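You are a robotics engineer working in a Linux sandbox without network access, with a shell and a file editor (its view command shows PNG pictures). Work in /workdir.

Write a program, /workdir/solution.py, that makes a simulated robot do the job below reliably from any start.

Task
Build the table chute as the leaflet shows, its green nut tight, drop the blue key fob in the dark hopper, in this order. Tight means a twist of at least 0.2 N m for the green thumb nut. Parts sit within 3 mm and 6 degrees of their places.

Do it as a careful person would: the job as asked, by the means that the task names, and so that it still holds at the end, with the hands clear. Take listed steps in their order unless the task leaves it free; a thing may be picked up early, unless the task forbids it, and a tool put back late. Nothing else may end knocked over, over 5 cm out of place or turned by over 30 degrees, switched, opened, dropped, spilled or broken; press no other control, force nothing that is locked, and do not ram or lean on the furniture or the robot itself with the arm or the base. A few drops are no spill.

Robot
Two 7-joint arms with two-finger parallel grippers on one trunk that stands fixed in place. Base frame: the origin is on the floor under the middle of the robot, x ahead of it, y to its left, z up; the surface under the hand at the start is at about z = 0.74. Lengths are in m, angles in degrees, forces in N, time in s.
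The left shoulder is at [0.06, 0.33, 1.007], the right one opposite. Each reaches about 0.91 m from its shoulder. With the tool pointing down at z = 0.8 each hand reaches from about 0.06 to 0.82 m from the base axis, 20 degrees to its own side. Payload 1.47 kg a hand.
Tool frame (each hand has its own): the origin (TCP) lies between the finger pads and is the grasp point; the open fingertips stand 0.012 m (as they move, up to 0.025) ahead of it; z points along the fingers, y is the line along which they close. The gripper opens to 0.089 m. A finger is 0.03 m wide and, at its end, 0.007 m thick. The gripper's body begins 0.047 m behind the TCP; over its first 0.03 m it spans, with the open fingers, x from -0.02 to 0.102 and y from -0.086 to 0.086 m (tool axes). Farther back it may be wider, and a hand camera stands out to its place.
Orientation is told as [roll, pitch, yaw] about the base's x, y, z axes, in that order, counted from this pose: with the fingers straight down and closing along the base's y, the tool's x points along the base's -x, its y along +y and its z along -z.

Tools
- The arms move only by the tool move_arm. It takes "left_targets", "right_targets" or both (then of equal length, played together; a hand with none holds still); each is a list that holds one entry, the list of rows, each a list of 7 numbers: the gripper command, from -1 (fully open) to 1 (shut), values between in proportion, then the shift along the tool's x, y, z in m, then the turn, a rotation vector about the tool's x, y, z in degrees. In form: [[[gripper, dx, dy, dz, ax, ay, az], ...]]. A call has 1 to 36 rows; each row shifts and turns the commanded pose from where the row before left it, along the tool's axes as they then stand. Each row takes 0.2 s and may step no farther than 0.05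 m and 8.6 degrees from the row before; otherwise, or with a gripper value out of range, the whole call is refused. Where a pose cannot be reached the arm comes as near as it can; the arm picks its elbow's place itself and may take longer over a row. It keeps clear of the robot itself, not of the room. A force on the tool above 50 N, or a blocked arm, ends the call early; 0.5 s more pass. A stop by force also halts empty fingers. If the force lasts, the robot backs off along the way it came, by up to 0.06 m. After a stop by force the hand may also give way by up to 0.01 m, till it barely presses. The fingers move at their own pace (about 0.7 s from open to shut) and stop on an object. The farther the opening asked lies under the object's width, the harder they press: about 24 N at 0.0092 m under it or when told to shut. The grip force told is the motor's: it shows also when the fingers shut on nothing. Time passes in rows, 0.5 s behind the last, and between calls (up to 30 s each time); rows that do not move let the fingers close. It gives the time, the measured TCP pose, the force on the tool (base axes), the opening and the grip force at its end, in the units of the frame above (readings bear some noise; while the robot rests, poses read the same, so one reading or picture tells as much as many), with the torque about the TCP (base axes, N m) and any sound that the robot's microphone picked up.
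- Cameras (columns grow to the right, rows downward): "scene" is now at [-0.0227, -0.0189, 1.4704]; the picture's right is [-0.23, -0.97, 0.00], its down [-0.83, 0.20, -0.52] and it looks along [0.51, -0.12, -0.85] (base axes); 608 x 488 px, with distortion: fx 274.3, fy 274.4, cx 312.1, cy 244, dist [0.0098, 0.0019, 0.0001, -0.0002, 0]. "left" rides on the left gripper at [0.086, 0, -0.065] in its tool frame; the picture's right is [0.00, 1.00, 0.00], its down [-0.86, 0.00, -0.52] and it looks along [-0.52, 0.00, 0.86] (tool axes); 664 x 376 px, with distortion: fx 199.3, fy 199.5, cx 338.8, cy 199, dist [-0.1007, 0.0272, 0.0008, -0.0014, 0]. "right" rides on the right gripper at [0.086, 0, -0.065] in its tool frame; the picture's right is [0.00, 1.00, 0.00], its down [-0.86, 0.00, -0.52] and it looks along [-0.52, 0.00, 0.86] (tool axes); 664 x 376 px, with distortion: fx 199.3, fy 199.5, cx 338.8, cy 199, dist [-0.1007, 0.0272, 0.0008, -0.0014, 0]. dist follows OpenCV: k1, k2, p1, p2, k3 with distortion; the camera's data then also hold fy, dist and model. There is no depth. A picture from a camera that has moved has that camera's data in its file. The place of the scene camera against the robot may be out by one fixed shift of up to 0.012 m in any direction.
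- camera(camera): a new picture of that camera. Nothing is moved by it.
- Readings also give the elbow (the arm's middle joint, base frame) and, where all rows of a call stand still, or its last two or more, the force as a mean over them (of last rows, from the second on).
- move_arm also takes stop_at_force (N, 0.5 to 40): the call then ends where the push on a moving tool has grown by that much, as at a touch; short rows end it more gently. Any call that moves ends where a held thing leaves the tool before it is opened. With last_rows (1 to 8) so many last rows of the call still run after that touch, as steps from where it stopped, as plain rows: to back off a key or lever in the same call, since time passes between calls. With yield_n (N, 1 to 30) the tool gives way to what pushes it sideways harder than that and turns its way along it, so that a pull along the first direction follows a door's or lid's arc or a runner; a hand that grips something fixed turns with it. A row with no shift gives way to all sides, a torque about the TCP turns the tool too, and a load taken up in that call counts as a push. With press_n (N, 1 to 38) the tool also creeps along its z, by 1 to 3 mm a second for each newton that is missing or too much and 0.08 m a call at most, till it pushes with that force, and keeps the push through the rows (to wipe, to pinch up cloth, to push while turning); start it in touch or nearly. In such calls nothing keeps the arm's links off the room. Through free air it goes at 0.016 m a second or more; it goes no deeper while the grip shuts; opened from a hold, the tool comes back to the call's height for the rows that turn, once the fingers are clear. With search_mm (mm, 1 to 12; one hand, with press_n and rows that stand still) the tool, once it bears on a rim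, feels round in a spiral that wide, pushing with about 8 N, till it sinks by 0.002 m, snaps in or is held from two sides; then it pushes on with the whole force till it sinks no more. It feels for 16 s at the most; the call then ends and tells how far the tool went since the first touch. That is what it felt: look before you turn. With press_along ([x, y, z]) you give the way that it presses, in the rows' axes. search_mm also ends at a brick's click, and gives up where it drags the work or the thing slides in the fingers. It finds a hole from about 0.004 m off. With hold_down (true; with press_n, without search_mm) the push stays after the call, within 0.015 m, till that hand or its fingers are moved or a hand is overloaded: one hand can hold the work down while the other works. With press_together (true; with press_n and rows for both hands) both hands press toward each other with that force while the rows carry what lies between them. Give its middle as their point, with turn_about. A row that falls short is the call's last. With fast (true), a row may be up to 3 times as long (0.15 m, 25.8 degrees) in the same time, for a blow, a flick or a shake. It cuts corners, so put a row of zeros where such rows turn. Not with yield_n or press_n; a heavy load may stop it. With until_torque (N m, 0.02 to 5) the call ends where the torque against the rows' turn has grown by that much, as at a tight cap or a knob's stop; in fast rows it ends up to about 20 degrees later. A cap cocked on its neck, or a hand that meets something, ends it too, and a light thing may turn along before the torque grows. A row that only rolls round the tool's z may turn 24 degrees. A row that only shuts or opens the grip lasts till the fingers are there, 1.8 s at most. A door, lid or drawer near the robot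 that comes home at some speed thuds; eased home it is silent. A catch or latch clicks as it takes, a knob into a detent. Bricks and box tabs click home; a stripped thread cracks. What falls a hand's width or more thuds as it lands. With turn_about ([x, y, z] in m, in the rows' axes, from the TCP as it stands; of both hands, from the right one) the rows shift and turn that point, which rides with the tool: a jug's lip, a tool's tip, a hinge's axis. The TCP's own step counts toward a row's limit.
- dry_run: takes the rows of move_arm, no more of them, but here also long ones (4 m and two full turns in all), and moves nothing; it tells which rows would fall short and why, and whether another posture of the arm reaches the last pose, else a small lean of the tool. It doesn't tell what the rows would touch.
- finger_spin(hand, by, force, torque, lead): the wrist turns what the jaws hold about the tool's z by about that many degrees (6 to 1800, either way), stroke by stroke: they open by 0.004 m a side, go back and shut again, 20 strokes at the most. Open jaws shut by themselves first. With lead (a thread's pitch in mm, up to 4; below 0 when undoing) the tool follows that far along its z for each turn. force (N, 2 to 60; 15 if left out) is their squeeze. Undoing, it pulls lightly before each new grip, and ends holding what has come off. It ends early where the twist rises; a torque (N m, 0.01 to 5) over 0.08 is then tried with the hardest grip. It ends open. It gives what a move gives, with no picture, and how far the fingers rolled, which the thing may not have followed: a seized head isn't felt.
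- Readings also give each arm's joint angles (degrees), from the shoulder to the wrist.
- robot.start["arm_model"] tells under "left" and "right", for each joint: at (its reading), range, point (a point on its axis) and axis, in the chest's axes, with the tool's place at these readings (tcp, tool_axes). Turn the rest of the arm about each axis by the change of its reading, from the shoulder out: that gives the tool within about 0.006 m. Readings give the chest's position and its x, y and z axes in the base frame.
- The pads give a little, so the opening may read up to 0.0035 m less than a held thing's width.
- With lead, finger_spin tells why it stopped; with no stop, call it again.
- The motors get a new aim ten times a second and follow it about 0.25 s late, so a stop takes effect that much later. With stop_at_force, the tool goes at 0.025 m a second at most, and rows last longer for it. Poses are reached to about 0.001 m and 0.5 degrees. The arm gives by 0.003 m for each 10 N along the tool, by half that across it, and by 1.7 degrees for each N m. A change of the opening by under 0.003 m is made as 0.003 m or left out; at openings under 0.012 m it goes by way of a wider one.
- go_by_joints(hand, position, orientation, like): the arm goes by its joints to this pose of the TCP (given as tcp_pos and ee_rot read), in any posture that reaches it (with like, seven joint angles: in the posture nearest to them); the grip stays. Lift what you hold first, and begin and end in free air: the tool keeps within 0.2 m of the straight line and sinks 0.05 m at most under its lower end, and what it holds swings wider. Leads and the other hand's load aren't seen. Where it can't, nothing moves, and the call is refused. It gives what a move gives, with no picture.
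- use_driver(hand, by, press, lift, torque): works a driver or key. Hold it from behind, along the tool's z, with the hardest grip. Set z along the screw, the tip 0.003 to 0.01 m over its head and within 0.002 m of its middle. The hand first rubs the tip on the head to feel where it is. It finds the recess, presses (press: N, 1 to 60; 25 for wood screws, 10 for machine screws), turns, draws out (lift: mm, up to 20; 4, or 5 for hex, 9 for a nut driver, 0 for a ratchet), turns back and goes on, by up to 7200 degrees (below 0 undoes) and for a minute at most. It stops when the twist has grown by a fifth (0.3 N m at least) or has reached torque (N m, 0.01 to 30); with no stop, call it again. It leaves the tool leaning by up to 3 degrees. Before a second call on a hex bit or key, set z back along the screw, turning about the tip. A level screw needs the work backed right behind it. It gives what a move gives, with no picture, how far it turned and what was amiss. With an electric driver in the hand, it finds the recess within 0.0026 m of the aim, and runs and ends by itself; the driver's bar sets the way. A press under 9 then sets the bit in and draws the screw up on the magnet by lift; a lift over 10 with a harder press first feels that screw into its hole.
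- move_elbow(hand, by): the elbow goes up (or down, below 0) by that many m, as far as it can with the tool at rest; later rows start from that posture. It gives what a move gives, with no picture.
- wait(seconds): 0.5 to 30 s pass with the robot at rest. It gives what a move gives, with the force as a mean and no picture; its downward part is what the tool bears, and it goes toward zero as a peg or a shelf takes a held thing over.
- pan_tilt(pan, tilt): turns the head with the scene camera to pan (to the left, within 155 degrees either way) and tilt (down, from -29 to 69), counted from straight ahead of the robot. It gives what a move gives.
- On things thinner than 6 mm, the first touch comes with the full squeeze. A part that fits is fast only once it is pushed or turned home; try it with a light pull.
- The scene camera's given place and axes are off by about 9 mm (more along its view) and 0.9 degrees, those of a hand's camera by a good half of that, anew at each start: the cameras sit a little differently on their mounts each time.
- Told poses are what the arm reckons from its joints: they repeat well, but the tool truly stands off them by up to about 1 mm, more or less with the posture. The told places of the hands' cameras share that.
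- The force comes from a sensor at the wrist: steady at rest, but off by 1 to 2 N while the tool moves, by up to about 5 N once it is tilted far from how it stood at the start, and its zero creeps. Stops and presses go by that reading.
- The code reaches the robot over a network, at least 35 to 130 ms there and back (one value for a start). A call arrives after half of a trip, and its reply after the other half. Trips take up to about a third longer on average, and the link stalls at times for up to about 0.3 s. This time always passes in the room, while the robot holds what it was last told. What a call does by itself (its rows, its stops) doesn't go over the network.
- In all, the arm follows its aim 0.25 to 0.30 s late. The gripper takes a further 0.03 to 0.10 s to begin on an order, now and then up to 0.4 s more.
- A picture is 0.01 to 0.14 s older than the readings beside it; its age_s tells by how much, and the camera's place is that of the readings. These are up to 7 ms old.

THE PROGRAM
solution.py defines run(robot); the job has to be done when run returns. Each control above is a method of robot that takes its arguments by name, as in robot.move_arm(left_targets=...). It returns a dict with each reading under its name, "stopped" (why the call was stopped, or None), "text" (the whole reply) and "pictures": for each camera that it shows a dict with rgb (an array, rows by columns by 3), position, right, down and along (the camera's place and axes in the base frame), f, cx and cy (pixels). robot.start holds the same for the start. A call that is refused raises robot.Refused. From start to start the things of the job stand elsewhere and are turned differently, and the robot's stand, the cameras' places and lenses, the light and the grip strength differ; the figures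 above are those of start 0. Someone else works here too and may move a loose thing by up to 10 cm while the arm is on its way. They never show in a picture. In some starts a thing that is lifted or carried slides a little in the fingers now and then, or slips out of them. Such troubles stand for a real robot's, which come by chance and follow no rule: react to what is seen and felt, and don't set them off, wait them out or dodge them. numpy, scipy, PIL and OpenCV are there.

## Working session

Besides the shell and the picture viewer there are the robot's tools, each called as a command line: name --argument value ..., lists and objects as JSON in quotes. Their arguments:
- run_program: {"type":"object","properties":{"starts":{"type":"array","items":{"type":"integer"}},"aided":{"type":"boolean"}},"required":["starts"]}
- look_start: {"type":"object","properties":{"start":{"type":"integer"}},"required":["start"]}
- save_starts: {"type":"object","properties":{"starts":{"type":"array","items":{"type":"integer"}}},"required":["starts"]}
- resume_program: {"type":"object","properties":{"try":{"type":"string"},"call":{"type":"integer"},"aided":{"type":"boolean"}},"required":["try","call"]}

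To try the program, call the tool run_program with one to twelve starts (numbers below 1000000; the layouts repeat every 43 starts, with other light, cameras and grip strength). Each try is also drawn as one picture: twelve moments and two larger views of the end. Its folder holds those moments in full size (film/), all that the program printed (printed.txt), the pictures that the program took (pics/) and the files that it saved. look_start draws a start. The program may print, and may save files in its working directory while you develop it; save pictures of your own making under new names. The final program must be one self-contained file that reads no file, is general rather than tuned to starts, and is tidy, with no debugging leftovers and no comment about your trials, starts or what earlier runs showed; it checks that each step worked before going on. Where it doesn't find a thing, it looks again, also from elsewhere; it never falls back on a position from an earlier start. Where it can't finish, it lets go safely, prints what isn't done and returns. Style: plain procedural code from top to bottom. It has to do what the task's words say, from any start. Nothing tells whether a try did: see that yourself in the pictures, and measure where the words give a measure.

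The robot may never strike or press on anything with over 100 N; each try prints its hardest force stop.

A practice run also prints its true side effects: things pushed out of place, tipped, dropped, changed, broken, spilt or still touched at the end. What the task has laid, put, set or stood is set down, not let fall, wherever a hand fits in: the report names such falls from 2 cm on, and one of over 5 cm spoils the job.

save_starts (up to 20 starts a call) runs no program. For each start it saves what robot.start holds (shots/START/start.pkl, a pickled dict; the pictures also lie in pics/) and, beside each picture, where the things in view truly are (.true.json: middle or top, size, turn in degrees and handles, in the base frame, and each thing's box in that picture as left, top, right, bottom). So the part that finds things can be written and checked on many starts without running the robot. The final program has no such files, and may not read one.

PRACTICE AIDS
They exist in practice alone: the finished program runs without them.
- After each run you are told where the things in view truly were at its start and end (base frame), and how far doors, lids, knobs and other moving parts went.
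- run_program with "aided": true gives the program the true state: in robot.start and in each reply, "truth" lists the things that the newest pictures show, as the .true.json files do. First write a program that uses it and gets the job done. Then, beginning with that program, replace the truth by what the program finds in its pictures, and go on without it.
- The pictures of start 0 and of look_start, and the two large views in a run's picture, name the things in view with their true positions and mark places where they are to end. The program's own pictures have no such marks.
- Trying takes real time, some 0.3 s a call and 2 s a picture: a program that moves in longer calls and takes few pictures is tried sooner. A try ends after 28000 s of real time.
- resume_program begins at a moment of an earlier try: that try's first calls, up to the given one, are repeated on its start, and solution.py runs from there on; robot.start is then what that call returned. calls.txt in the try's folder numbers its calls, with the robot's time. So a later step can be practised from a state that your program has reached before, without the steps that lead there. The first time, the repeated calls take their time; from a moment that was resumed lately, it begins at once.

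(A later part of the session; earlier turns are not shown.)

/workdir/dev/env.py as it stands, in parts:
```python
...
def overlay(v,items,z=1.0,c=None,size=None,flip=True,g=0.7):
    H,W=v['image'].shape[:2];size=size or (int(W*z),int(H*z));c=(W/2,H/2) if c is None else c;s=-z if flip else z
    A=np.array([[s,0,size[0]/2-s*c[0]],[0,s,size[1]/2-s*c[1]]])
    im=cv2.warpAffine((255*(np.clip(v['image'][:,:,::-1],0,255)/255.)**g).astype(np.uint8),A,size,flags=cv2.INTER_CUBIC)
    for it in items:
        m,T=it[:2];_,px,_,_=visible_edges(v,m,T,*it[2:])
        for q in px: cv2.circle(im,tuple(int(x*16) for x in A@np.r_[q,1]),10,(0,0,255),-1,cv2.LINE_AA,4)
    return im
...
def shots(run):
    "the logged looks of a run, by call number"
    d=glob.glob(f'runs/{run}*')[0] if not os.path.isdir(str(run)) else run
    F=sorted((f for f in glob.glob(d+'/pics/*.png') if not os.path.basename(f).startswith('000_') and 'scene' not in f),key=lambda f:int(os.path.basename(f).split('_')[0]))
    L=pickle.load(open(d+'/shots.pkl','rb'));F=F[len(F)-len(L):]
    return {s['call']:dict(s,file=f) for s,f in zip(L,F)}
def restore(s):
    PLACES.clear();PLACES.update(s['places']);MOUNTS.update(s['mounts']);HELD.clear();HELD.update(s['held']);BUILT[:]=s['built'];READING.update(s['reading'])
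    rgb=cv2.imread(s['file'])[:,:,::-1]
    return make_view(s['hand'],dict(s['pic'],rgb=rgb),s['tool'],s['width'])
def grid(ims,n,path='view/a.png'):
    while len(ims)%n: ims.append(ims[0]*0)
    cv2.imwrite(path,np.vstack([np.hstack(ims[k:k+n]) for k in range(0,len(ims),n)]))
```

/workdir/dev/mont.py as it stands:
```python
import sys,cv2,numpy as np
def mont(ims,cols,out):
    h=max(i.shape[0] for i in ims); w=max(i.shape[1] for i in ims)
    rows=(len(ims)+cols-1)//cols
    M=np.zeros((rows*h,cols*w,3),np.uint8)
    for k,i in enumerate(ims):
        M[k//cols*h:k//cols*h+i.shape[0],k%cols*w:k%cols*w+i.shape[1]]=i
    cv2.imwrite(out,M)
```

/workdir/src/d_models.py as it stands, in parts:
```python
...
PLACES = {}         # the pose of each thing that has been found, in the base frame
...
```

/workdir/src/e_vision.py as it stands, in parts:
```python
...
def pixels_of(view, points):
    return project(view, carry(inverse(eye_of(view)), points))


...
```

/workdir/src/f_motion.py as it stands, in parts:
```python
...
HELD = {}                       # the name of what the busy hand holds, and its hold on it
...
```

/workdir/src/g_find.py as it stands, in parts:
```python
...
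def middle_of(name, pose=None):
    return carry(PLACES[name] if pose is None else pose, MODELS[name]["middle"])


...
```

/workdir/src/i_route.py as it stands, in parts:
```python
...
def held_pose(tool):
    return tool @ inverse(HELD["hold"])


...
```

View /workdir/view/a.png

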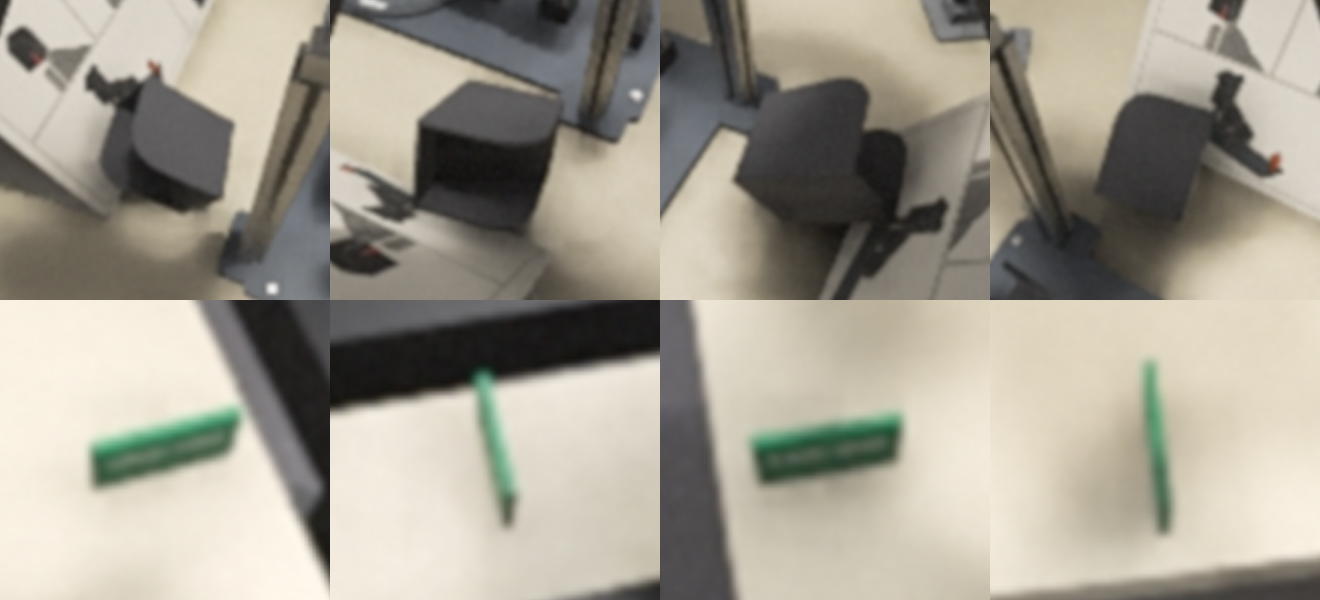

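```bash
cd /workdir && grep -h "out of reach" runs/01*/dev.txt | cut -c1-520; python3 - <<'E'
exec(open('dev/env.py').read())
ims=[]
S=shots('016_start0')
for c in S:
    s=S[c]
    if len(s['built'])==7 and len(ims)<4:
        v=restore(s);P=held_pose(v['tool']) if HELD else PLACES['nut'];ctr=pixels_of(v,middle_of('nut',P)[None])[0];ims.append(overlay(v,[],4,ctr,(330,260)))
grid(ims,4)
E
```

```text
 181  344.4      .move_arm r 13 {'stop_at_force': 4}  [ 579.3  103.2 1001.2] F [ 0.2 -0.8  0. ]  w32.0   {'right hand out of reach, approached as far as the arm can': 'row 12 (row 12: joint 7 at its end (1 is at the shoulder); short by 0.028 m and 6.0 degrees)'}
 182  360.4      .move_arm r 15 {'stop_at_force': 4}  [578.  105.3 999.2] F [ 0.3 -0.8  0.4]  w32.0   {'right hand out of reach, approached as far as the arm can': 'row 2 (row 2: joint 7 at its end (1 is at the shoulder); short by 0.006 m and 2.0 degrees)'}
 189  381.4      .move_arm r 3 {'stop_at_force': 4}  [ 576.3  103.9 1011.3] F [ 0.5 -0.7 -0.1]  w32.0   {'right hand out of reach, approached as far as the arm can': 'row 1 (row 1: joint 7 at its end (1 is at the shoulder); short by 0.02 m and 7.0 degrees)'}
 190  382.7      .move_arm r 17 {'stop_at_force': 4}  [ 576.   105.2 1009.9] F [ 0.5 -0.8 -0.4]  w32.0   {'right hand out of reach, approached as far as the arm can': 'row 2 (row 2: joint 7 at its end (1 is at the shoulder); short by 0.003 m and 1.0 degrees)'}
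 196  403.4      .move_arm r 3 {'stop_at_force': 4}  [ 575.4  106.4 1005.2] F [ 0.6 -0.6 -0.1]  w32.0   {'right hand out of reach, approached as far as the arm can': 'row 1 (row 1: joint 7 at its end (1 is at the shoulder); short by 0.018 m and 7.0 degrees)'}
 197  404.6      .move_arm r 15 {'stop_at_force': 4}  [ 575.4  107.2 1004.3] F [ 0.5 -0.7 -0.3]  w32.0   {'right hand out of reach, approached as far as the arm can': 'row 1 (row 1: joint 7 at its end (1 is at the shoulder); short by 0.003 m and 1.0 degrees)'}
 656 1168.2    .move_arm l 10   [ 273.6 -224.3 1022.2] F [-0.2  0.   0.2]  w79.9   {'left hand out of reach, approached as far as the arm can': 'row 6 (row 6: the arm would meet the other arm; short by 0.004 m and 0.0 degrees)'}
```

View /workdir/view/a.png

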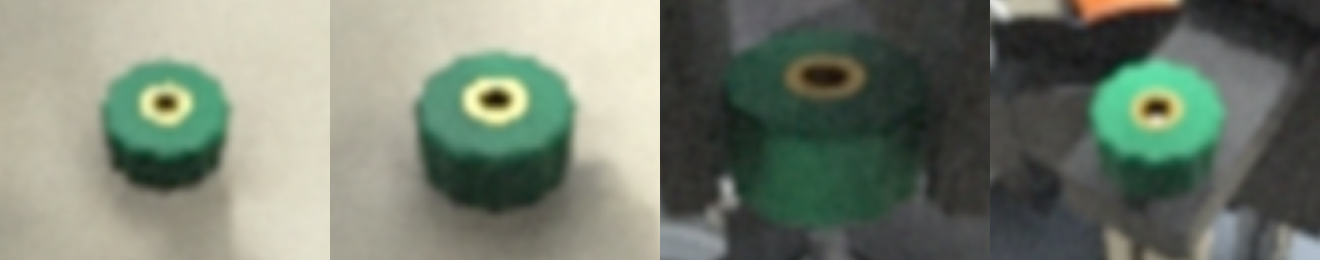

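```bash
cd /workdir; ls; wc -l src/*.py; cat src/a_head.py src/b_solid.py src/c_arm.py
```

```text
data
dev
mk.sh
pics
runs
shots
solution.py
src
start0
view
   74 src/a_head.py
  115 src/b_solid.py
   88 src/c_arm.py
  162 src/d_models.py
  231 src/e_vision.py
   94 src/f_motion.py
  202 src/g_find.py
  382 src/h_plan.py
  153 src/i_route.py
  335 src/j_work.py
 1836 total
"""Builds the table chute from its leaflet, tightens its nut and drops the key fob in its hopper.

Every thing is a small solid model. The hand cameras fit these models to the edges in their
pictures, a planner picks grips that the arms reach without touching anything else, and each
part is felt home and then looked at before the next one is fetched.
"""
import cv2
import numpy as np
from scipy.spatial import ConvexHull
from scipy.spatial.transform import Rotation

MM = 0.001
UP = np.array([0.0, 0.0, 1.0])
FINGERS_DOWN = np.diag([-1.0, 1.0, -1.0])
HANDS = ("left", "right")


# ---------------------------------------------------------------- poses (4 x 4 matrices)

def pose_of(place=(0, 0, 0), axes=None):
    pose = np.eye(4)
    pose[:3, 3] = place
    if axes is not None:
        pose[:3, :3] = axes
    return pose


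def shift(x=0.0, y=0.0, z=0.0):
    return pose_of((x, y, z))


def turn(axis, degrees):
    c, s = np.cos(np.radians(degrees)), np.sin(np.radians(degrees))
    i, j = {"x": (1, 2), "y": (2, 0), "z": (0, 1)}[axis]
    pose = np.eye(4)
    pose[i, i], pose[i, j], pose[j, i], pose[j, j] = c, -s, s, c
    return pose


def inverse(pose):
    return pose_of(-pose[:3, :3].T @ pose[:3, 3], pose[:3, :3].T)


def carry(pose, points):
    return points @ pose[:3, :3].T + pose[:3, 3]


def raised(pose, height):
    return shift(z=height) @ pose


def from_step(step):
    """The pose for a shift (m) followed by a rotation vector (rad)."""
    return pose_of(step[:3], cv2.Rodrigues(np.array(step[3:6], float))[0])


def to_step(pose):
    return np.r_[pose[:3, 3], Rotation.from_matrix(pose[:3, :3]).as_rotvec()]


def apart(a, b):
    """Distance (m) and angle (degrees) between two poses."""
    step = to_step(inverse(a) @ b)
    return np.linalg.norm(step[:3]), np.degrees(np.linalg.norm(step[3:]))


def heading(pose):
    return np.degrees(np.arctan2(pose[1, 0], pose[0, 0]))


def unit(vectors):
    return vectors / np.maximum(np.linalg.norm(vectors, axis=-1, keepdims=True), 1e-12)


# ---------------------------------------------------------------- solids: unions of convex pieces

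def box(x0, x1, y0, y1, z0, z1):
    return np.array([(x, y, z) for x in (x0, x1) for y in (y0, y1) for z in (z0, z1)], float)


def upright(outline, z0, z1):
    return np.array([(x, y, z) for z in (z0, z1) for x, y in outline], float)


def sideways(profile, y0, y1):
    return np.array([(x, y, z) for y in (y0, y1) for x, z in profile], float)


def circle(radius, count, x=0.0, y=0.0):
    angles = np.arange(count) * 2 * np.pi / count
    return np.c_[x + radius * np.cos(angles), y + radius * np.sin(angles)]


def cut_corners(x0, x1, y0, y1, cut):
    return [(x0 + cut, y0), (x1 - cut, y0), (x1, y0 + cut), (x1, y1 - cut),
            (x1 - cut, y1), (x0 + cut, y1), (x0, y1 - cut), (x0, y0 + cut)]


def walls(x, y, levels):
    """Four walls round (x, y). A level is (z, inner half x, inner half y, outer half x, outer half y)."""
    corners = [(1, 1), (-1, 1), (-1, -1), (1, -1), (1, 1)]
    return [np.array([(x + sx * level[k], y + sy * level[k + 1], level[0])
                      for sx, sy in corners[side:side + 2] for level in levels for k in (1, 3)])
            for side in range(4)]


def convex_piece(corners):
    """The planes of a convex piece, and its edges as (corner, corner, plane, plane)."""
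    hull = ConvexHull(corners)
    planes, face_of = [], []
    for plane in hull.equations:
        same = [k for k, known in enumerate(planes) if plane[:3] @ known[:3] > 0.99995]
        if not same:
            planes.append(plane)
        face_of.append(same[0] if same else len(planes) - 1)
    edges = []
    for k, triangle in enumerate(hull.simplices):
        for corner, other in enumerate(hull.neighbors[k]):
            if other > k and face_of[other] != face_of[k]:
                edges.append((*np.delete(triangle, corner), face_of[k], face_of[other]))
    return np.array(planes), edges


def depth_in(model, points):
    """How far each point lies outside the solid (below 0: inside)."""
    heights = points @ model["planes"][:, :3].T + model["planes"][:, 3]
    return np.maximum.reduceat(heights, model["first"], axis=1).min(axis=1)


def solid(pieces, spacing=2.0, marks=()):
    """A model from convex pieces (mm), with sample points along the edges that show.

    Marks are further lines on its faces, each as (one end, other end, the face's normal).
    """
    pieces = [piece * MM for piece in pieces]
    hulls = [convex_piece(piece) for piece in pieces]
    corners = np.vstack(pieces)
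    middle = (corners.min(axis=0) + corners.max(axis=0)) / 2
    model = {"corners": corners, "middle": middle, "half": corners.max(axis=0) - middle,
             "radius": np.linalg.norm(corners - middle, axis=1).max(),
             "cuts": np.cumsum([len(piece) for piece in pieces[:-1]]),
             "planes": np.vstack([planes for planes, _ in hulls]),
             "first": np.cumsum([0] + [len(planes) for planes, _ in hulls[:-1]])}
    lines = [(piece[a], piece[b], planes[left, :3], planes[right, :3], 0)
             for piece, (planes, edges) in zip(pieces, hulls) for a, b, left, right in edges]
    lines += [(np.array(a) * MM, np.array(b) * MM, normal, normal, 1) for a, b, normal in marks]
    rows = []
    for a, b, left, right, is_mark in lines:
        count = int(round(np.linalg.norm(b - a) / (spacing * MM)))
        rows += [np.r_[a + (k + 0.5) / count * (b - a), unit(b - a), left, right, is_mark] for k in range(count)]
    points, along, left, right, is_mark = np.split(np.array(rows), [3, 6, 9, 12], axis=1)
    is_mark = is_mark[:, 0] > 0
    shows, seam = np.zeros((2, len(points)), bool)
    for face, other in ((left, right), (right, left)):
        inward = 0.3 * MM * unit(face * np.sum(face * other, axis=1, keepdims=True) - other)
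        above = 0.05 * MM * face
        bare = depth_in(model, points + inward + above) > 0
        flush = (depth_in(model, points - inward + above) > 0) & (depth_in(model, points - inward - above) < 0)
        shows |= bare
        seam |= bare & flush
    keep = np.flatnonzero(shows & ~seam | is_mark)
    keep = keep[np.sort(np.unique(np.round(points[keep] / (0.2 * MM)), axis=0, return_index=True)[1])]
    model.update(points=points[keep], along=along[keep], left=left[keep], right=right[keep],
                 sharp=(is_mark | (np.sum(left * right, axis=1) < 0.85))[keep])
    return model


def hidden_by(model, eye, points):
    """Which points the solid hides from the eye; both are given in the solid's frame."""
    start = model["planes"][:, :3] @ eye + model["planes"][:, 3] + 0.1 * MM
    slope = (points - eye) @ model["planes"][:, :3].T
    slope[np.abs(slope) < 1e-12] = 1e-12
    reach = -start / slope
    enter = np.maximum.reduceat(np.where(slope < 0, reach, 0.0), model["first"], axis=1)
    leave = np.minimum.reduceat(np.where(slope > 0, reach, 1.0), model["first"], axis=1)
    return (enter < leave).any(axis=1)


def edges_seen(model, eye):
    """The edge samples that an eye in the solid's frame sees, and which of them are outlines."""
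    sight = unit(eye - model["points"])
    left, right = np.sum(sight * model["left"], axis=1), np.sum(sight * model["right"], axis=1)
    outline = left * right < 0
    crease = (np.minimum(left, right) > 0.12) & model["sharp"]
    index = np.flatnonzero(outline | crease)
    index = index[~hidden_by(model, eye, model["points"][index])]
    return index, outline[index]


# ---------------------------------------------------------------- the arms' geometry

def spins(axis, angles):
    """Rotation matrices about y or z for an array of angles (rad)."""
    c, s = np.cos(angles), np.sin(angles)
    out = np.zeros(np.shape(angles) + (3, 3))
    i, j, k = (2, 0, 1) if axis == "y" else (0, 1, 2)
    out[..., i, i], out[..., i, j], out[..., j, i], out[..., j, j], out[..., k, k] = c, -s, s, c, 1.0
    return out


def arm_geometry(start, hand):
    """The arm's joints and tool at zero joint angles, counted from its shoulder."""
    told = start["arm_model"][hand]
    moved, points, axes = np.eye(4), [], []
    for angle, point, axis in zip(told["at"], np.array(told["point"]), unit(np.array(told["axis"]))):
        points.append(carry(moved, point))
        axes.append(moved[:3, :3] @ axis)
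        moved = moved @ shift(*point) @ from_step(np.r_[0, 0, 0, -np.radians(angle) * axis]) @ shift(*-point)
    in_plane = np.array([1.0, 0.0, 1.0])
    return {"shoulder": points[0] + start["chest position"], "signs": np.sign(np.sum(axes, axis=1)),
            "elbow": (points[3] - points[0]) * in_plane, "forearm": (points[5] - points[3]) * in_plane,
            "reach": (carry(moved, np.array(told["tcp"])) - points[5]) * in_plane,
            "tool": np.round(moved[:3, :3] @ np.array(told["tool_axes"]).T), "range": np.array(told["range"])}


def arm_poses(arm, joints):
    """Tool poses, elbows and wrists for rows of joint angles."""
    a = np.radians(np.atleast_2d(joints)) * arm["signs"]
    upper = spins("z", a[:, 0]) @ spins("y", a[:, 1]) @ spins("z", a[:, 2])
    fore = upper @ spins("y", a[:, 3])
    palm = fore @ spins("z", a[:, 4]) @ spins("y", a[:, 5])
    elbows = arm["shoulder"] + upper @ arm["elbow"]
    wrists = elbows + fore @ arm["forearm"]
    tools = np.tile(np.eye(4), (len(a), 1, 1))
    tools[:, :3, :3] = palm @ spins("z", a[:, 6]) @ arm["tool"]
    tools[:, :3, 3] = wrists + palm @ arm["reach"]
    return tools, elbows, wrists


def all_postures(arm, tool):
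    """Joint angles that reach the tool pose, solved in closed form for each angle of the last joint."""
    last = np.radians(np.arange(-170.0, 171.0, 2.0))
    palm = tool[:3, :3] @ arm["tool"].T @ spins("z", -last)
    wrist = tool[:3, 3] - palm @ arm["reach"] - arm["shoulder"]
    upper, fore = arm["elbow"], arm["forearm"]
    bend = (np.sum(wrist ** 2, axis=1) - upper @ upper - fore @ fore) / (2 * np.linalg.norm(upper) * np.linalg.norm(fore))
    fourth = np.arccos(np.clip(bend, -1, 1)) + np.arctan2(upper[0], upper[2]) - np.arctan2(fore[0], fore[2])
    in_fore = spins("y", -fourth) @ upper + fore
    in_palm = np.einsum("nji,nj->ni", palm, wrist)
    sine = -in_palm[:, 1] / in_fore[:, 0]
    ok = (np.abs(bend) < 0.985) & (np.abs(sine) < 1)
    last, palm, fourth, in_fore, in_palm, sine = last[ok], palm[ok], fourth[ok], in_fore[ok], in_palm[ok], sine[ok]
    found = []
    for fifth in (np.arcsin(sine), np.pi - np.arcsin(sine)):
        sixth = np.arctan2(in_fore[:, 0] * np.cos(fifth), in_fore[:, 2]) - np.arctan2(in_palm[:, 0], in_palm[:, 2])
        top = palm @ spins("y", -sixth) @ spins("z", -fifth) @ spins("y", -fourth)
        for way in (1, -1):
            found.append(np.c_[np.arctan2(way * top[:, 1, 2], way * top[:, 0, 2]),
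                               way * np.arccos(np.clip(top[:, 2, 2], -1, 1)),
                               np.arctan2(way * top[:, 2, 1], -way * top[:, 2, 0]), fourth, fifth, sixth, last])
    joints = (np.degrees(np.vstack(found)) * arm["signs"] + 180) % 360 - 180
    return joints[((joints > arm["range"][:, 0] + 5) & (joints < arm["range"][:, 1] - 5)).all(axis=1)]


def posture_costs(arm, joints):
    """Low for an arm with its elbow up, away from the trunk, from its stops and from full stretch."""
    _, elbows, wrists = arm_poses(arm, joints)
    slack = np.minimum(joints - arm["range"][:, 0], arm["range"][:, 1] - joints)
    cost = np.sum(np.maximum(30 - slack, 0) ** 2, axis=1) / 250
    cost += (joints[:, 2] / 60) ** 2 + (joints[:, 4] / 50) ** 2 + (joints[:, 0] / 150) ** 2
    cost += (np.maximum(50 - joints[:, 3], 0) / 12) ** 2 + (np.maximum(10 - joints[:, 5], 0) / 15) ** 2
    cost += (np.maximum(1.12 - elbows[:, 2], 0) / 0.03) ** 2 + (np.maximum(0.9 - wrists[:, 2], 0) / 0.03) ** 2
    return cost + (np.maximum(0.22 - np.linalg.norm(elbows[:, :2], axis=1), 0) / 0.02) ** 2


def best_posture(arm, tool, near=None):
    """The easiest joint angles for a tool pose and their cost, or (None, inf)."""
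    joints = all_postures(arm, tool)
    if not len(joints):
        return None, np.inf
    cost = posture_costs(arm, joints)
    if near is not None:
        cost = cost + np.sum(((joints - near) / 60) ** 2, axis=1)
    best = np.argmin(cost)
    return (joints[best], cost[best]) if cost[best] < 12 else (None, np.inf)
```

```bash
cd /workdir; cat src/d_models.py src/e_vision.py
```

```text
# ---------------------------------------------------------------- the kit and the hand (sizes in mm)

SOCKET_Y = {"short pillar": 95.0, "medium pillar": 162.0, "tall pillar": 229.0}
PILLAR_HEIGHT = {"short pillar": 66.0, "medium pillar": 102.0, "tall pillar": 145.0}
PILLAR_UNDER = {"low section": "short pillar", "medium section": "medium pillar", "high section": "tall pillar"}
PLATE_TOP, BOARD_TOP = 8.0, 6.0
MAST_X, MAST_Y, MAST_TOP, TENON_TOP, STUD_TOP = 81.7, 227.8, 222.0, 234.3, 244.4
SIGN_SLOT, GUARD_SLOT = (-47.8, 162.0), (0.0, -88.1)
HOPPER_HOLE, HOPPER_ARM, HOPPER_RIM = 81.7, 14.0, 44.0
NUT_HEIGHT = 13.0
RACKED = {"print board": {"fob": -74.8, "sign": 67.8}, "pillar board": {"tall pillar": -60.0, "medium pillar": 0.0}}


def pocket(x, y, inner, outer, z0, z1):
    return walls(x, y, [(z, *inner, *outer) for z in (z0, z1)])


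def bar(x, y, z0, z1):
    """A 20 mm profile and the lips of its four grooves."""
    lips = [[(x + 9.9 * a - side * b, y + 9.9 * b + side * a, z) for z in (z0, z1)] + [(a, b, 0)]
            for a, b in ((1, 0), (0, 1), (-1, 0), (0, -1)) for side in (2.3, -2.3)]
    return [box(x - 9.9, x + 9.9, y - 9.9, y + 9.9, z0, z1)], lips


def plate_model():
    pieces, lips = bar(MAST_X, MAST_Y, PLATE_TOP, MAST_TOP)
    pieces += [upright(cut_corners(-79.8, 79.8, -98, 263.7, 3), 0, PLATE_TOP), box(79.8, 103.6, 200.7, 255.5, 0, PLATE_TOP),
               upright(cut_corners(MAST_X - 6.8, MAST_X + 6.8, MAST_Y - 6.8, MAST_Y + 6.8, 0.1), MAST_TOP, TENON_TOP),
               upright(circle(2.8, 8, MAST_X, MAST_Y), TENON_TOP, STUD_TOP)]
    for y in SOCKET_Y.values():
        pieces += pocket(0, y, (10.6, 10.6), (13.4, 13.4), PLATE_TOP, 25)
    pieces += pocket(*SIGN_SLOT, (3, 30.7), (5.6, 33.3), PLATE_TOP, 17.5)
    pieces += pocket(*GUARD_SLOT, (20.6, 3.8), (23.2, 7), PLATE_TOP, 25)
    return solid(pieces, 4.0, lips)


def section_model(back, wall_top, floor):
    """A slide section; x runs downhill."""
    profile = [(back, 0), (32.4, 0)] + wall_top
    pieces = [sideways(profile, 25, 27.8), sideways(profile, -27.8, -25),
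              sideways([(-32.4, 0), (32.4, 0), (32.4, 8), (-32.4, floor)], -25, 25)]
    if back < -32.4:
        pieces.append(box(back, -32.4, -25, 25, 0, wall_top[-1][1]))
    return solid(pieces, 2.5)


def hopper_model():
    near, far = HOPPER_HOLE - 7.5, HOPPER_HOLE + 7.5
    throat = (14.3, 24, 24, 27.7, 27.7)
    pieces = walls(0, 0, [(0, *throat[1:]), throat]) + walls(0, 0, [throat, (HOPPER_RIM, 37.8, 37.8, 41.4, 41.4)])
    pieces += [box(-16, 16, 27.7, near, 0, HOPPER_ARM), box(-16, 16, far, 97.6, 0, HOPPER_ARM),
               box(-16, -7.5, near, far, 0, HOPPER_ARM), box(7.5, 16, near, far, 0, HOPPER_ARM)]
    return solid(pieces, 2.5)


def guard_model():
    """The guard stands on its tab, and its head leans toward +y."""
    levels = [(0, 20.1, 0), (35.3, 20.1, 0), (54.2, 29, 0), (84.4, 29, 13.7), (90.4, 23, 16.4)]
    rings = [[(side * half, y + skin, z) for side in (1, -1) for skin in (-2.8, 2.8)] for z, half, y in levels]
    return solid([np.array(sum(rings[a:b], []), float) for a, b in ((0, 2), (1, 3), (2, 5))])


def dish_body():
    inner, outer = circle(71, 16), circle(76.5, 16)
    return solid([upright(outer, 0, 3)] + [upright([inner[k - 1], inner[k], outer[k - 1], outer[k]], 3, 49.5)
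                                           for k in range(16)], 6.0)


def kit_models():
    stations = (32.4, 16.2, 0, -16.2, -32.4)
    bow = [(10.4 + 22 * np.cos(a), 60.8 + 22 * np.sin(a)) for a in np.linspace(0, np.pi / 2, 6)]
    pillar_board = [upright(cut_corners(-90, 90, -29.7, 29.7, 3), 0, BOARD_TOP)]
    for x in (-60, 0, 60):
        pillar_board += pocket(x, 0, (11.6, 11.6), (14.2, 14.2), BOARD_TOP, 22.2)
    print_board = [upright(cut_corners(-109.7, 109.7, -36, 36, 3), 0, BOARD_TOP)]
    print_board += pocket(-74.8, 0, (23.7, 4.1), (26.3, 6.6), BOARD_TOP, 11.5)
    print_board += pocket(-5, 0, (21.3, 6), (24.2, 8.7), BOARD_TOP, 21.7)
    print_board += pocket(67.8, 0, (31.1, 4), (33.6, 6.2), BOARD_TOP, 14)
    models = {
        "plate": plate_model(), "hopper": hopper_model(), "guard": guard_model(),
        "low section": section_model(-32.4, list(zip(stations, (36.4, 47.9, 57.1, 64, 68.2))), 40.3),
        "medium section": section_model(-32.4, list(zip(stations, (36.6, 49.9, 61, 69.6, 75.2))), 47.3),
        "high section": section_model(-35.6, bow + [(-35.6, 82.8)], 50.5),
        "nut": solid([upright(circle(13.6, 24), 0, NUT_HEIGHT)], 1.2),
        "sign": solid([box(-30, 30, -2.4, 2.4, 0, 33.5)]),
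        "fob": solid([sideways(cut_corners(-22.3, 22.3, 0, 18.6, 2.5), -2.8, 2.8)], 1.2),
        "pillar board": solid(pillar_board, 3.0), "print board": solid(print_board, 3.0),
        "dish": solid([upright(circle(74, 48), 47.5, 48.5)], 4.8),
        "leaflet": solid([sideways([(-96, 0), (96, 0), (49, 276)], -210, 210)], 6.0)}
    for name, height in PILLAR_HEIGHT.items():
        pieces, lips = bar(0, 0, 0, height)
        models[name] = solid(pieces, 2.5, lips)
    for board, pieces in (("pillar board", pillar_board), ("print board", print_board)):
        models["full " + board] = solid(pieces + [models[name]["corners"] / MM + (x, 0, BOARD_TOP)
                                                  for name, x in RACKED[board].items()], 3.0)
    return models


def knuckle(width, lead=0):
    """Where a finger's main joint, or a point so many degrees on along its arc, stands at an opening (y, z in mm)."""
    angle = np.arcsin((width / 2 - 9) / 55) + np.radians(lead)
    return 35 + 55 * np.sin(angle), 55 * np.cos(angle) - 90.9


def fingertip(width):
    """How far the fingertips stand ahead of the TCP (mm)."""
    return knuckle(width)[1] + 61


def slab(outline, half):
    return np.array([(x, y, z) for x in (-half, half) for y, z in outline], float)


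def hand_model(width, fingers_only=False):
    """The gripper with its camera and wrist at an opening (mm), in the tool frame."""
    key = (round(width), fingers_only)
    if key not in HAND_MODELS:
        (y, z), (outer_y, outer_z), pad = knuckle(key[0]), knuckle(key[0], 28), key[0] / 2
        finger = [box(-15.5, 15.5, pad, pad + 7, z + 18, z + 61), box(-8, 8, pad + 3, pad + 13.5, z + 14, z + 52),
                  slab([(pad + 3, z + 21), (pad + 13.5, z + 21), (y + 7, z + 2), (outer_y + 2, outer_z + 1), (42, -97)], 9),
                  slab([(y - 10, z + 19), (y - 22, z + 17), (14, -72), (27, -80), (y + 2, z)], 15.5)]
        body = np.vstack([upright(cut_corners(-20, 28, -49, 49, 8), -47, -55),
                          upright(cut_corners(-28, 31, -53, 53, 12), -75, -90),
                          upright(cut_corners(-39, 39, -48, 48, 22), -135, -150)])
        rest = [body, box(-55, -25, -16, 16, -118, -80), box(-10, 10, -55, 55, -177, -135), upright(circle(44, 8), -150, -290),
                sideways([(30, -123), (36, -131), (100, -85), (94, -77)], -7, 7),
                sideways([(96, -61), (76, -73), (90, -98), (109, -86)], -16, 16)]
        HAND_MODELS[key] = solid(finger + [piece * (1, -1, 1) for piece in finger] + ([] if fingers_only else rest), 7.0)
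    return HAND_MODELS[key]


def open_pads():
    """The outlines of the open fingers' pads that a hand's own camera sees against the room."""
    outline = [(-15.6, -30), (15.6, -30), (15.6, 9.1), (13.6, 11.1), (-13.6, 11.1), (-15.6, 9.1)]
    model = solid([sideways(outline, 45.1, 51.7), sideways(outline, -51.7, -45.1)], 0.8)
    x, _, z = model["points"].T / MM
    keep = z > np.where(x < 0, -17, 3)
    return {**model, **{key: model[key][keep] for key in ("points", "along", "left", "right")}, "sharp": z[keep] > np.inf}


def stances_of(name):
    """The ways in which a thing can rest on level ground, its usual one first."""
    sides = [(1, 0, 0), (-1, 0, 0), (0, 1, 0), (0, -1, 0)]
    downs = {"guard": [(0, 0.984, -0.178), (0, -1, 0)], "sign": [(0, 0, -1), (0, 1, 0)], "fob": [(0, 0, -1), (0, 1, 0)],
             "hopper": [(0, 0, -1), (0, 0, 1), (0.95, 0, -0.3), (-0.95, 0, -0.3)],
             **{pillar: [(0, 0, -1), (1, 0, 0)] for pillar in PILLAR_HEIGHT},
             **{section: [(0, 0, -1)] + sides for section in PILLAR_UNDER}}.get(name, [])
    turns = [pose_of(axes=Rotation.align_vectors([-UP], [down])[0].as_matrix()) for down in downs]
    stances = [raised(pose, -carry(pose, MODELS[name]["corners"])[:, 2].min()) for pose in turns] or [np.eye(4)]
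    head_over_an_edge = shift(z=2.8 * MM) @ turn("x", -90)
    return stances + [head_over_an_edge] * (name == "guard")


HAND_MODELS = {}
MODELS, OPEN_PADS = kit_models(), open_pads()
BODIES = {**MODELS, "dish": dish_body()}
STANCES = {name: stances_of(name) for name in MODELS}
PLACES = {}         # the pose of each thing that has been found, in the base frame
BUILT = []          # the parts that are home
MOUNTS = {}         # for each hand camera: its true pose in the frame that the robot tells for it


# ---------------------------------------------------------------- pictures

def make_view(hand, picture, tool, width):
    """A picture of a hand camera, with the hand's pose and opening (mm) when it was taken."""
    u, _, vt = np.linalg.svd(np.stack([picture["right"], picture["down"], picture["along"]], axis=1))
    image = cv2.GaussianBlur(np.asarray(picture["rgb"], np.float32), (0, 0), 0.7)
    view = {"hand": hand, "image": image, "told": pose_of(picture["position"], u @ vt), "tool": tool, "width": width,
            "lens": (picture["f"], picture.get("fy", picture["f"]), picture["cx"], picture["cy"]),
            "dist": np.array(picture.get("dist", np.zeros(5)), float), "maps": {}}
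    view["clear"] = clear_of_hand(view)
    return view


def eye_of(view):
    return view["told"] @ MOUNTS[view["hand"]]


def project(view, points):
    """Pixels for points in the camera's frame; those behind it land far outside the picture."""
    fx, fy, cx, cy = view["lens"]
    k1, k2, p1, p2, _ = view["dist"]
    depth = np.maximum(points[..., 2], 1e-3)
    x, y = points[..., 0] / depth, points[..., 1] / depth
    r2 = np.minimum(x * x + y * y, 6.0)
    scale = 1 + k1 * r2 + k2 * r2 * r2
    return np.stack([fx * (x * scale + 2 * p1 * x * y + p2 * (r2 + 2 * x * x)) + cx,
                     fy * (y * scale + p1 * (r2 + 2 * y * y) + 2 * p2 * x * y) + cy], axis=-1)


def pixels_of(view, points):
    return project(view, carry(inverse(eye_of(view)), points))


def look_up(table, pixels):
    """The values of a per-pixel table at these pixels; its border stands for all that lies outside."""
    column = np.clip(pixels[..., 0] + 0.5, 0, table.shape[1] - 1).astype(int)
    row = np.clip(pixels[..., 1] + 0.5, 0, table.shape[0] - 1).astype(int)
    return table[row, column]


def clear_of_hand(view):
    """1 where the picture shows neither its own rim nor its own hand, with room for an uncertain mount."""
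    clear = np.zeros(view["image"].shape[:2], np.uint8)
    clear[5:-5, 5:-5] = 1
    hand = hand_model(view["width"])
    points = carry(inverse(eye_of(view)) @ view["tool"], hand["corners"])
    for piece in np.split(points, hand["cuts"])[:8]:
        outline = cv2.convexHull(project(view, piece[piece[:, 2] > 0.01]).astype(np.int32))
        cv2.fillConvexPoly(clear, outline, 0)
        cv2.polylines(clear, [outline], True, 0, 10)
    clear[int(view["lens"][3] + 0.62 * view["lens"][1]):] = 0
    return clear


def edge_field(view, blur):
    """The picture's edges as a field of (cos, sin) of twice their direction, strong ones counting about 1."""
    if blur not in view["maps"]:
        dx, dy = (cv2.Sobel(view["image"], -1, *order, scale=1 / 8) for order in ((1, 0), (0, 1)))
        field = np.dstack([np.mean(dx * dx - dy * dy, axis=2), np.mean(2 * dx * dy, axis=2)])
        power = np.linalg.norm(field, axis=2, keepdims=True)
        field /= np.sqrt(power) * (np.sqrt(power) + 8) + 8
        view["maps"][blur] = cv2.GaussianBlur(field * view["clear"][..., None], (0, 0), blur)
    return view["maps"][blur]


def colour_map(view, colour):
    """How much each pixel has the named colour (0 to 1), judged against the table's own colour."""
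    if "table" not in view["maps"]:
        around = carry(PLACES["plate"], np.mgrid[-0.18:0.2:0.01, -0.4:0.65:0.01, 0:1].reshape(3, -1).T)
        pixels = pixels_of(view, around)
        samples = look_up(view["image"], pixels)[look_up(view["clear"], pixels) > 0]
        samples = samples if len(samples) > 50 else view["image"].reshape(-1, 3)
        light = samples.sum(axis=1)
        table = np.median(samples[light >= np.median(light)], axis=0)
        red, green, blue = np.moveaxis(np.log((view["image"] + 8) / (table + 8)), 2, 0)
        bright, tint = (red + green + blue) / 3, blue - red
        marks = {"dark": np.minimum((-0.85 - bright) / 0.25, np.minimum(tint - 0.04, 0.55 - tint) / 0.08),
                 "grey": np.minimum((bright + 1.1) / 0.2, np.minimum(tint - 0.14, 0.6 - tint) / 0.08),
                 "orange": (red - green - 0.3) / 0.15,
                 "green": np.minimum(green - red - 0.35, green - blue + 0.1) / 0.15,
                 "blue": np.minimum(tint - 0.7, blue - green - 0.3) / 0.15,
                 "table": np.minimum((0.13 - np.abs(tint) - np.abs(green - red)) / 0.05, (bright + 1.0) / 0.2)}
        view["maps"].update({name: np.clip(mark + 0.5, 0, 1) for name, mark in marks.items()})
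    return view["maps"][colour]


# ---------------------------------------------------------------- fitting models to edges

def visible_edges(view, model, pose, blockers=(), in_hand=False):
    """Edge samples in view: their indices, pixels, normals in the picture, and which are outlines."""
    eye = eye_of(view)
    to_camera = inverse(eye) @ pose
    index, outline = edges_seen(model, inverse(to_camera)[:3, 3])
    points = carry(to_camera, model["points"][index])
    pixels = project(view, points)
    if in_hand:
        height, width = view["clear"].shape
        keep = (np.abs(pixels - (width / 2, height / 2)) < (width / 2 - 5, height / 2 - 5)).all(axis=1)
    else:
        keep = look_up(view["clear"], pixels) > 0
    keep &= points[:, 2] > 0.02
    for other, other_pose in blockers:
        to_other = inverse(other_pose)
        lens, targets = carry(to_other, eye[:3, 3]), carry(to_other @ eye, points)
        sight, offset = unit(targets - lens), other["middle"] - lens
        test = keep & (offset @ offset - (sight @ offset) ** 2 < other["radius"] ** 2)
        if test.any():
            keep[test] = ~hidden_by(other, lens, targets[test])
    index, points, pixels = index[keep], points[keep], pixels[keep]
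    along = unit(project(view, points + 1e-4 * model["along"][index] @ to_camera[:3, :3].T) - pixels)
    return index, pixels, along[:, ::-1] * (-1, 1), outline[keep]


def find_edges(view, pixels, normals, outline, reach):
    """For each sample, how far along its normal the picture's edge lies, and a weight (0: none there).

    A sample looks no farther than half way to the model's next edge, and inner edges that lie too
    close to another to be told apart are left out; these get the weight -1.
    """
    along = normals[:, ::-1] * (1, -1)
    across = normals @ pixels.T - np.sum(normals * pixels, axis=1, keepdims=True)
    beside = along @ pixels.T - np.sum(along * pixels, axis=1, keepdims=True)
    parallel = (np.abs(beside) < 2) & (np.abs(normals @ normals.T) > 0.9)
    before = np.where(parallel & (across < -0.35), across, -99).max(axis=1)
    behind = np.where(parallel & (across > 0.35), across, 99).min(axis=1)
    steps = np.arange(-reach - 1.5, reach + 1.6, 0.5)
    profile = 0
    for side in (-1, 0, 1):
        spots = ((pixels + side * along)[:, None] + steps[:, None] * normals[:, None]).astype(np.float32)
        profile = profile + cv2.remap(view["image"], spots[..., 0], spots[..., 1], cv2.INTER_CUBIC,
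                                      borderMode=cv2.BORDER_REPLICATE) / 3
    slope = np.sqrt(np.mean((profile[:, 2:] - profile[:, :-2]) ** 2, axis=2))
    steps, here = steps[2:-2], slope[:, 1:-1]
    peak = (here >= slope[:, :-2]) & (here > slope[:, 2:]) & (here > 2.0)
    peak &= steps > np.where(outline & (before > -2.5), -99, before / 2)[:, None]
    peak &= steps < np.where(outline & (behind < 2.5), 99, behind / 2)[:, None]
    merit = np.where(peak, np.sqrt(here) * np.exp(-0.5 * (steps / (0.6 * reach)) ** 2), 0)
    rows, best = np.arange(len(pixels)), merit.argmax(axis=1)
    a, b, c = slope[rows, best], slope[rows, best + 1], slope[rows, best + 2]
    offsets = steps[best] + 0.25 * (a - c) / np.minimum(a - 2 * b + c, -1e-6)
    weights = np.where(merit.max(axis=1) > 0, b / (b + 8), 0)
    return np.where(weights > 0, offsets, 0), np.where(outline | (np.minimum(-before, behind) > 2.2), weights, -1)


def edge_equations(view, model, pose, reach, blockers=(), in_hand=False):
    """Offsets (pixels), weights, and how the offsets answer to a step of the thing and of the camera."""
    index, pixels, normals, outline = visible_edges(view, model, pose, blockers, in_hand)
    if len(index) < 4:
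        return np.zeros(0), np.zeros(0), np.zeros((0, 6)), np.zeros((0, 6))
    offsets, weights = find_edges(view, pixels, normals, outline, reach)
    eye = eye_of(view)
    points = carry(inverse(eye) @ pose, model["points"][index])
    pull = np.stack([np.sum((project(view, points + 1e-5 * axis) - pixels) * normals, axis=1) / 1e-5
                     for axis in np.eye(3)], axis=1)
    base_pull, lever = pull @ eye[:3, :3].T, (model["points"][index] - model["middle"]) @ pose[:3, :3].T
    keep = weights >= 0
    return (offsets[keep], weights[keep], np.c_[base_pull, np.cross(lever, base_pull)][keep],
            -np.c_[pull, np.cross(points, pull)][keep])


def nudged(model, pose, step):
    """The pose after a step in base axes, turning about the thing's middle."""
    middle = carry(pose, model["middle"])
    return shift(*middle) @ from_step(step) @ shift(*-middle) @ pose


def robust_step(offsets, weights, slopes, stiffness, drift, reach):
    """The least-squares step that discounts stray edges; stiffness pulls the drift so far back to zero."""
    step = np.zeros(slopes.shape[1])
    for scale in (1.0, 0.5, 0.35, 0.35):
        trust = weights / (1 + ((offsets - slopes @ step) / (scale * reach)) ** 2) ** 2
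        step = np.linalg.solve(slopes.T @ (slopes * trust[:, None]) + stiffness,
                               slopes.T @ (trust * offsets) - stiffness @ drift)
    return step


def stiffness_of(millimetres, degrees, axes=np.eye(3), lever=np.zeros(3)):
    """The prior of a fit, from the play along and about three axes at a point that far from the thing's middle."""
    frame = np.kron(np.eye(2), axes.T)
    frame[:3, 3:] = axes.T @ np.cross(np.eye(3), lever).T
    return frame.T @ np.diag(1 / np.r_[np.array(millimetres) * MM, np.radians(degrees)] ** 2) @ frame


STANDING = stiffness_of((20, 20, 0.01), (0.005, 0.005, 20))
ROUND = stiffness_of((20, 20, 0.01), (0.005, 0.005, 0.005))
LOOSE = stiffness_of((20, 20, 8), (8, 8, 20))


def blockers_for(*names):
    return [(MODELS[name], pose) for name, pose in PLACES.items() if name not in names and name != "dish"]


def fit(model, pose, views, stiffness, blockers=(), reaches=(4, 3, 2, 2), in_hand=False):
    """The pose nearby that lays the model's edges on those in the views."""
    drift = np.zeros(6)
    for reach in reaches:
        parts = [edge_equations(view, model, pose, reach, blockers, in_hand) for view in views]
        offsets, weights, slopes = (np.concatenate([part[k] for part in parts]) for k in range(3))
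        step = robust_step(offsets, weights, slopes, stiffness, drift, reach)
        pose, drift = nudged(model, pose, step), drift + step
    return pose


def support(model, pose, views, blockers=(), in_hand=False):
    """How well the views bear the pose out (0 to 1); few edge samples count for little."""
    parts = [edge_equations(view, model, pose, 2, blockers, in_hand) for view in views]
    offsets, weights = (np.concatenate([part[k] for part in parts]) for k in range(2))
    agreed = np.minimum(weights / 0.5, 1) * np.exp(-0.5 * (offsets / 0.8) ** 2)
    return agreed.sum() / max(len(agreed), 80)


def sweep(model, poses, views, span, stride, blockers=(), blur=1.5, samples=110):
    """Slides each pose over a square of the table; gives (score, pose) of each one's best place, best first."""
    shifts = np.mgrid[-span:span + 1e-6:stride, -span:span + 1e-6:stride, 0:1].reshape(3, -1).T
    found = []
    for pose in poses:
        total, count = np.zeros(len(shifts)), 20
        for view in views:
            index, _, normals, _ = visible_edges(view, model, pose, blockers)
            some = slice(None, None, len(index) // samples + 1)
            index, normals = index[some], normals[some]
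            to_camera = inverse(eye_of(view))
            points = carry(to_camera @ pose, model["points"][index]) + (shifts @ to_camera[:3, :3].T)[:, None]
            field = look_up(edge_field(view, blur), project(view, points.astype(np.float32)))
            total += field[..., 0] @ (normals[:, 0] ** 2 - normals[:, 1] ** 2) + field[..., 1] @ (2 * normals.prod(axis=1))
            count += len(index)
        best = np.argmax(total)
        found.append((total[best] / count, shift(*shifts[best]) @ pose))
    return sorted(found, key=lambda entry: -entry[0])
```

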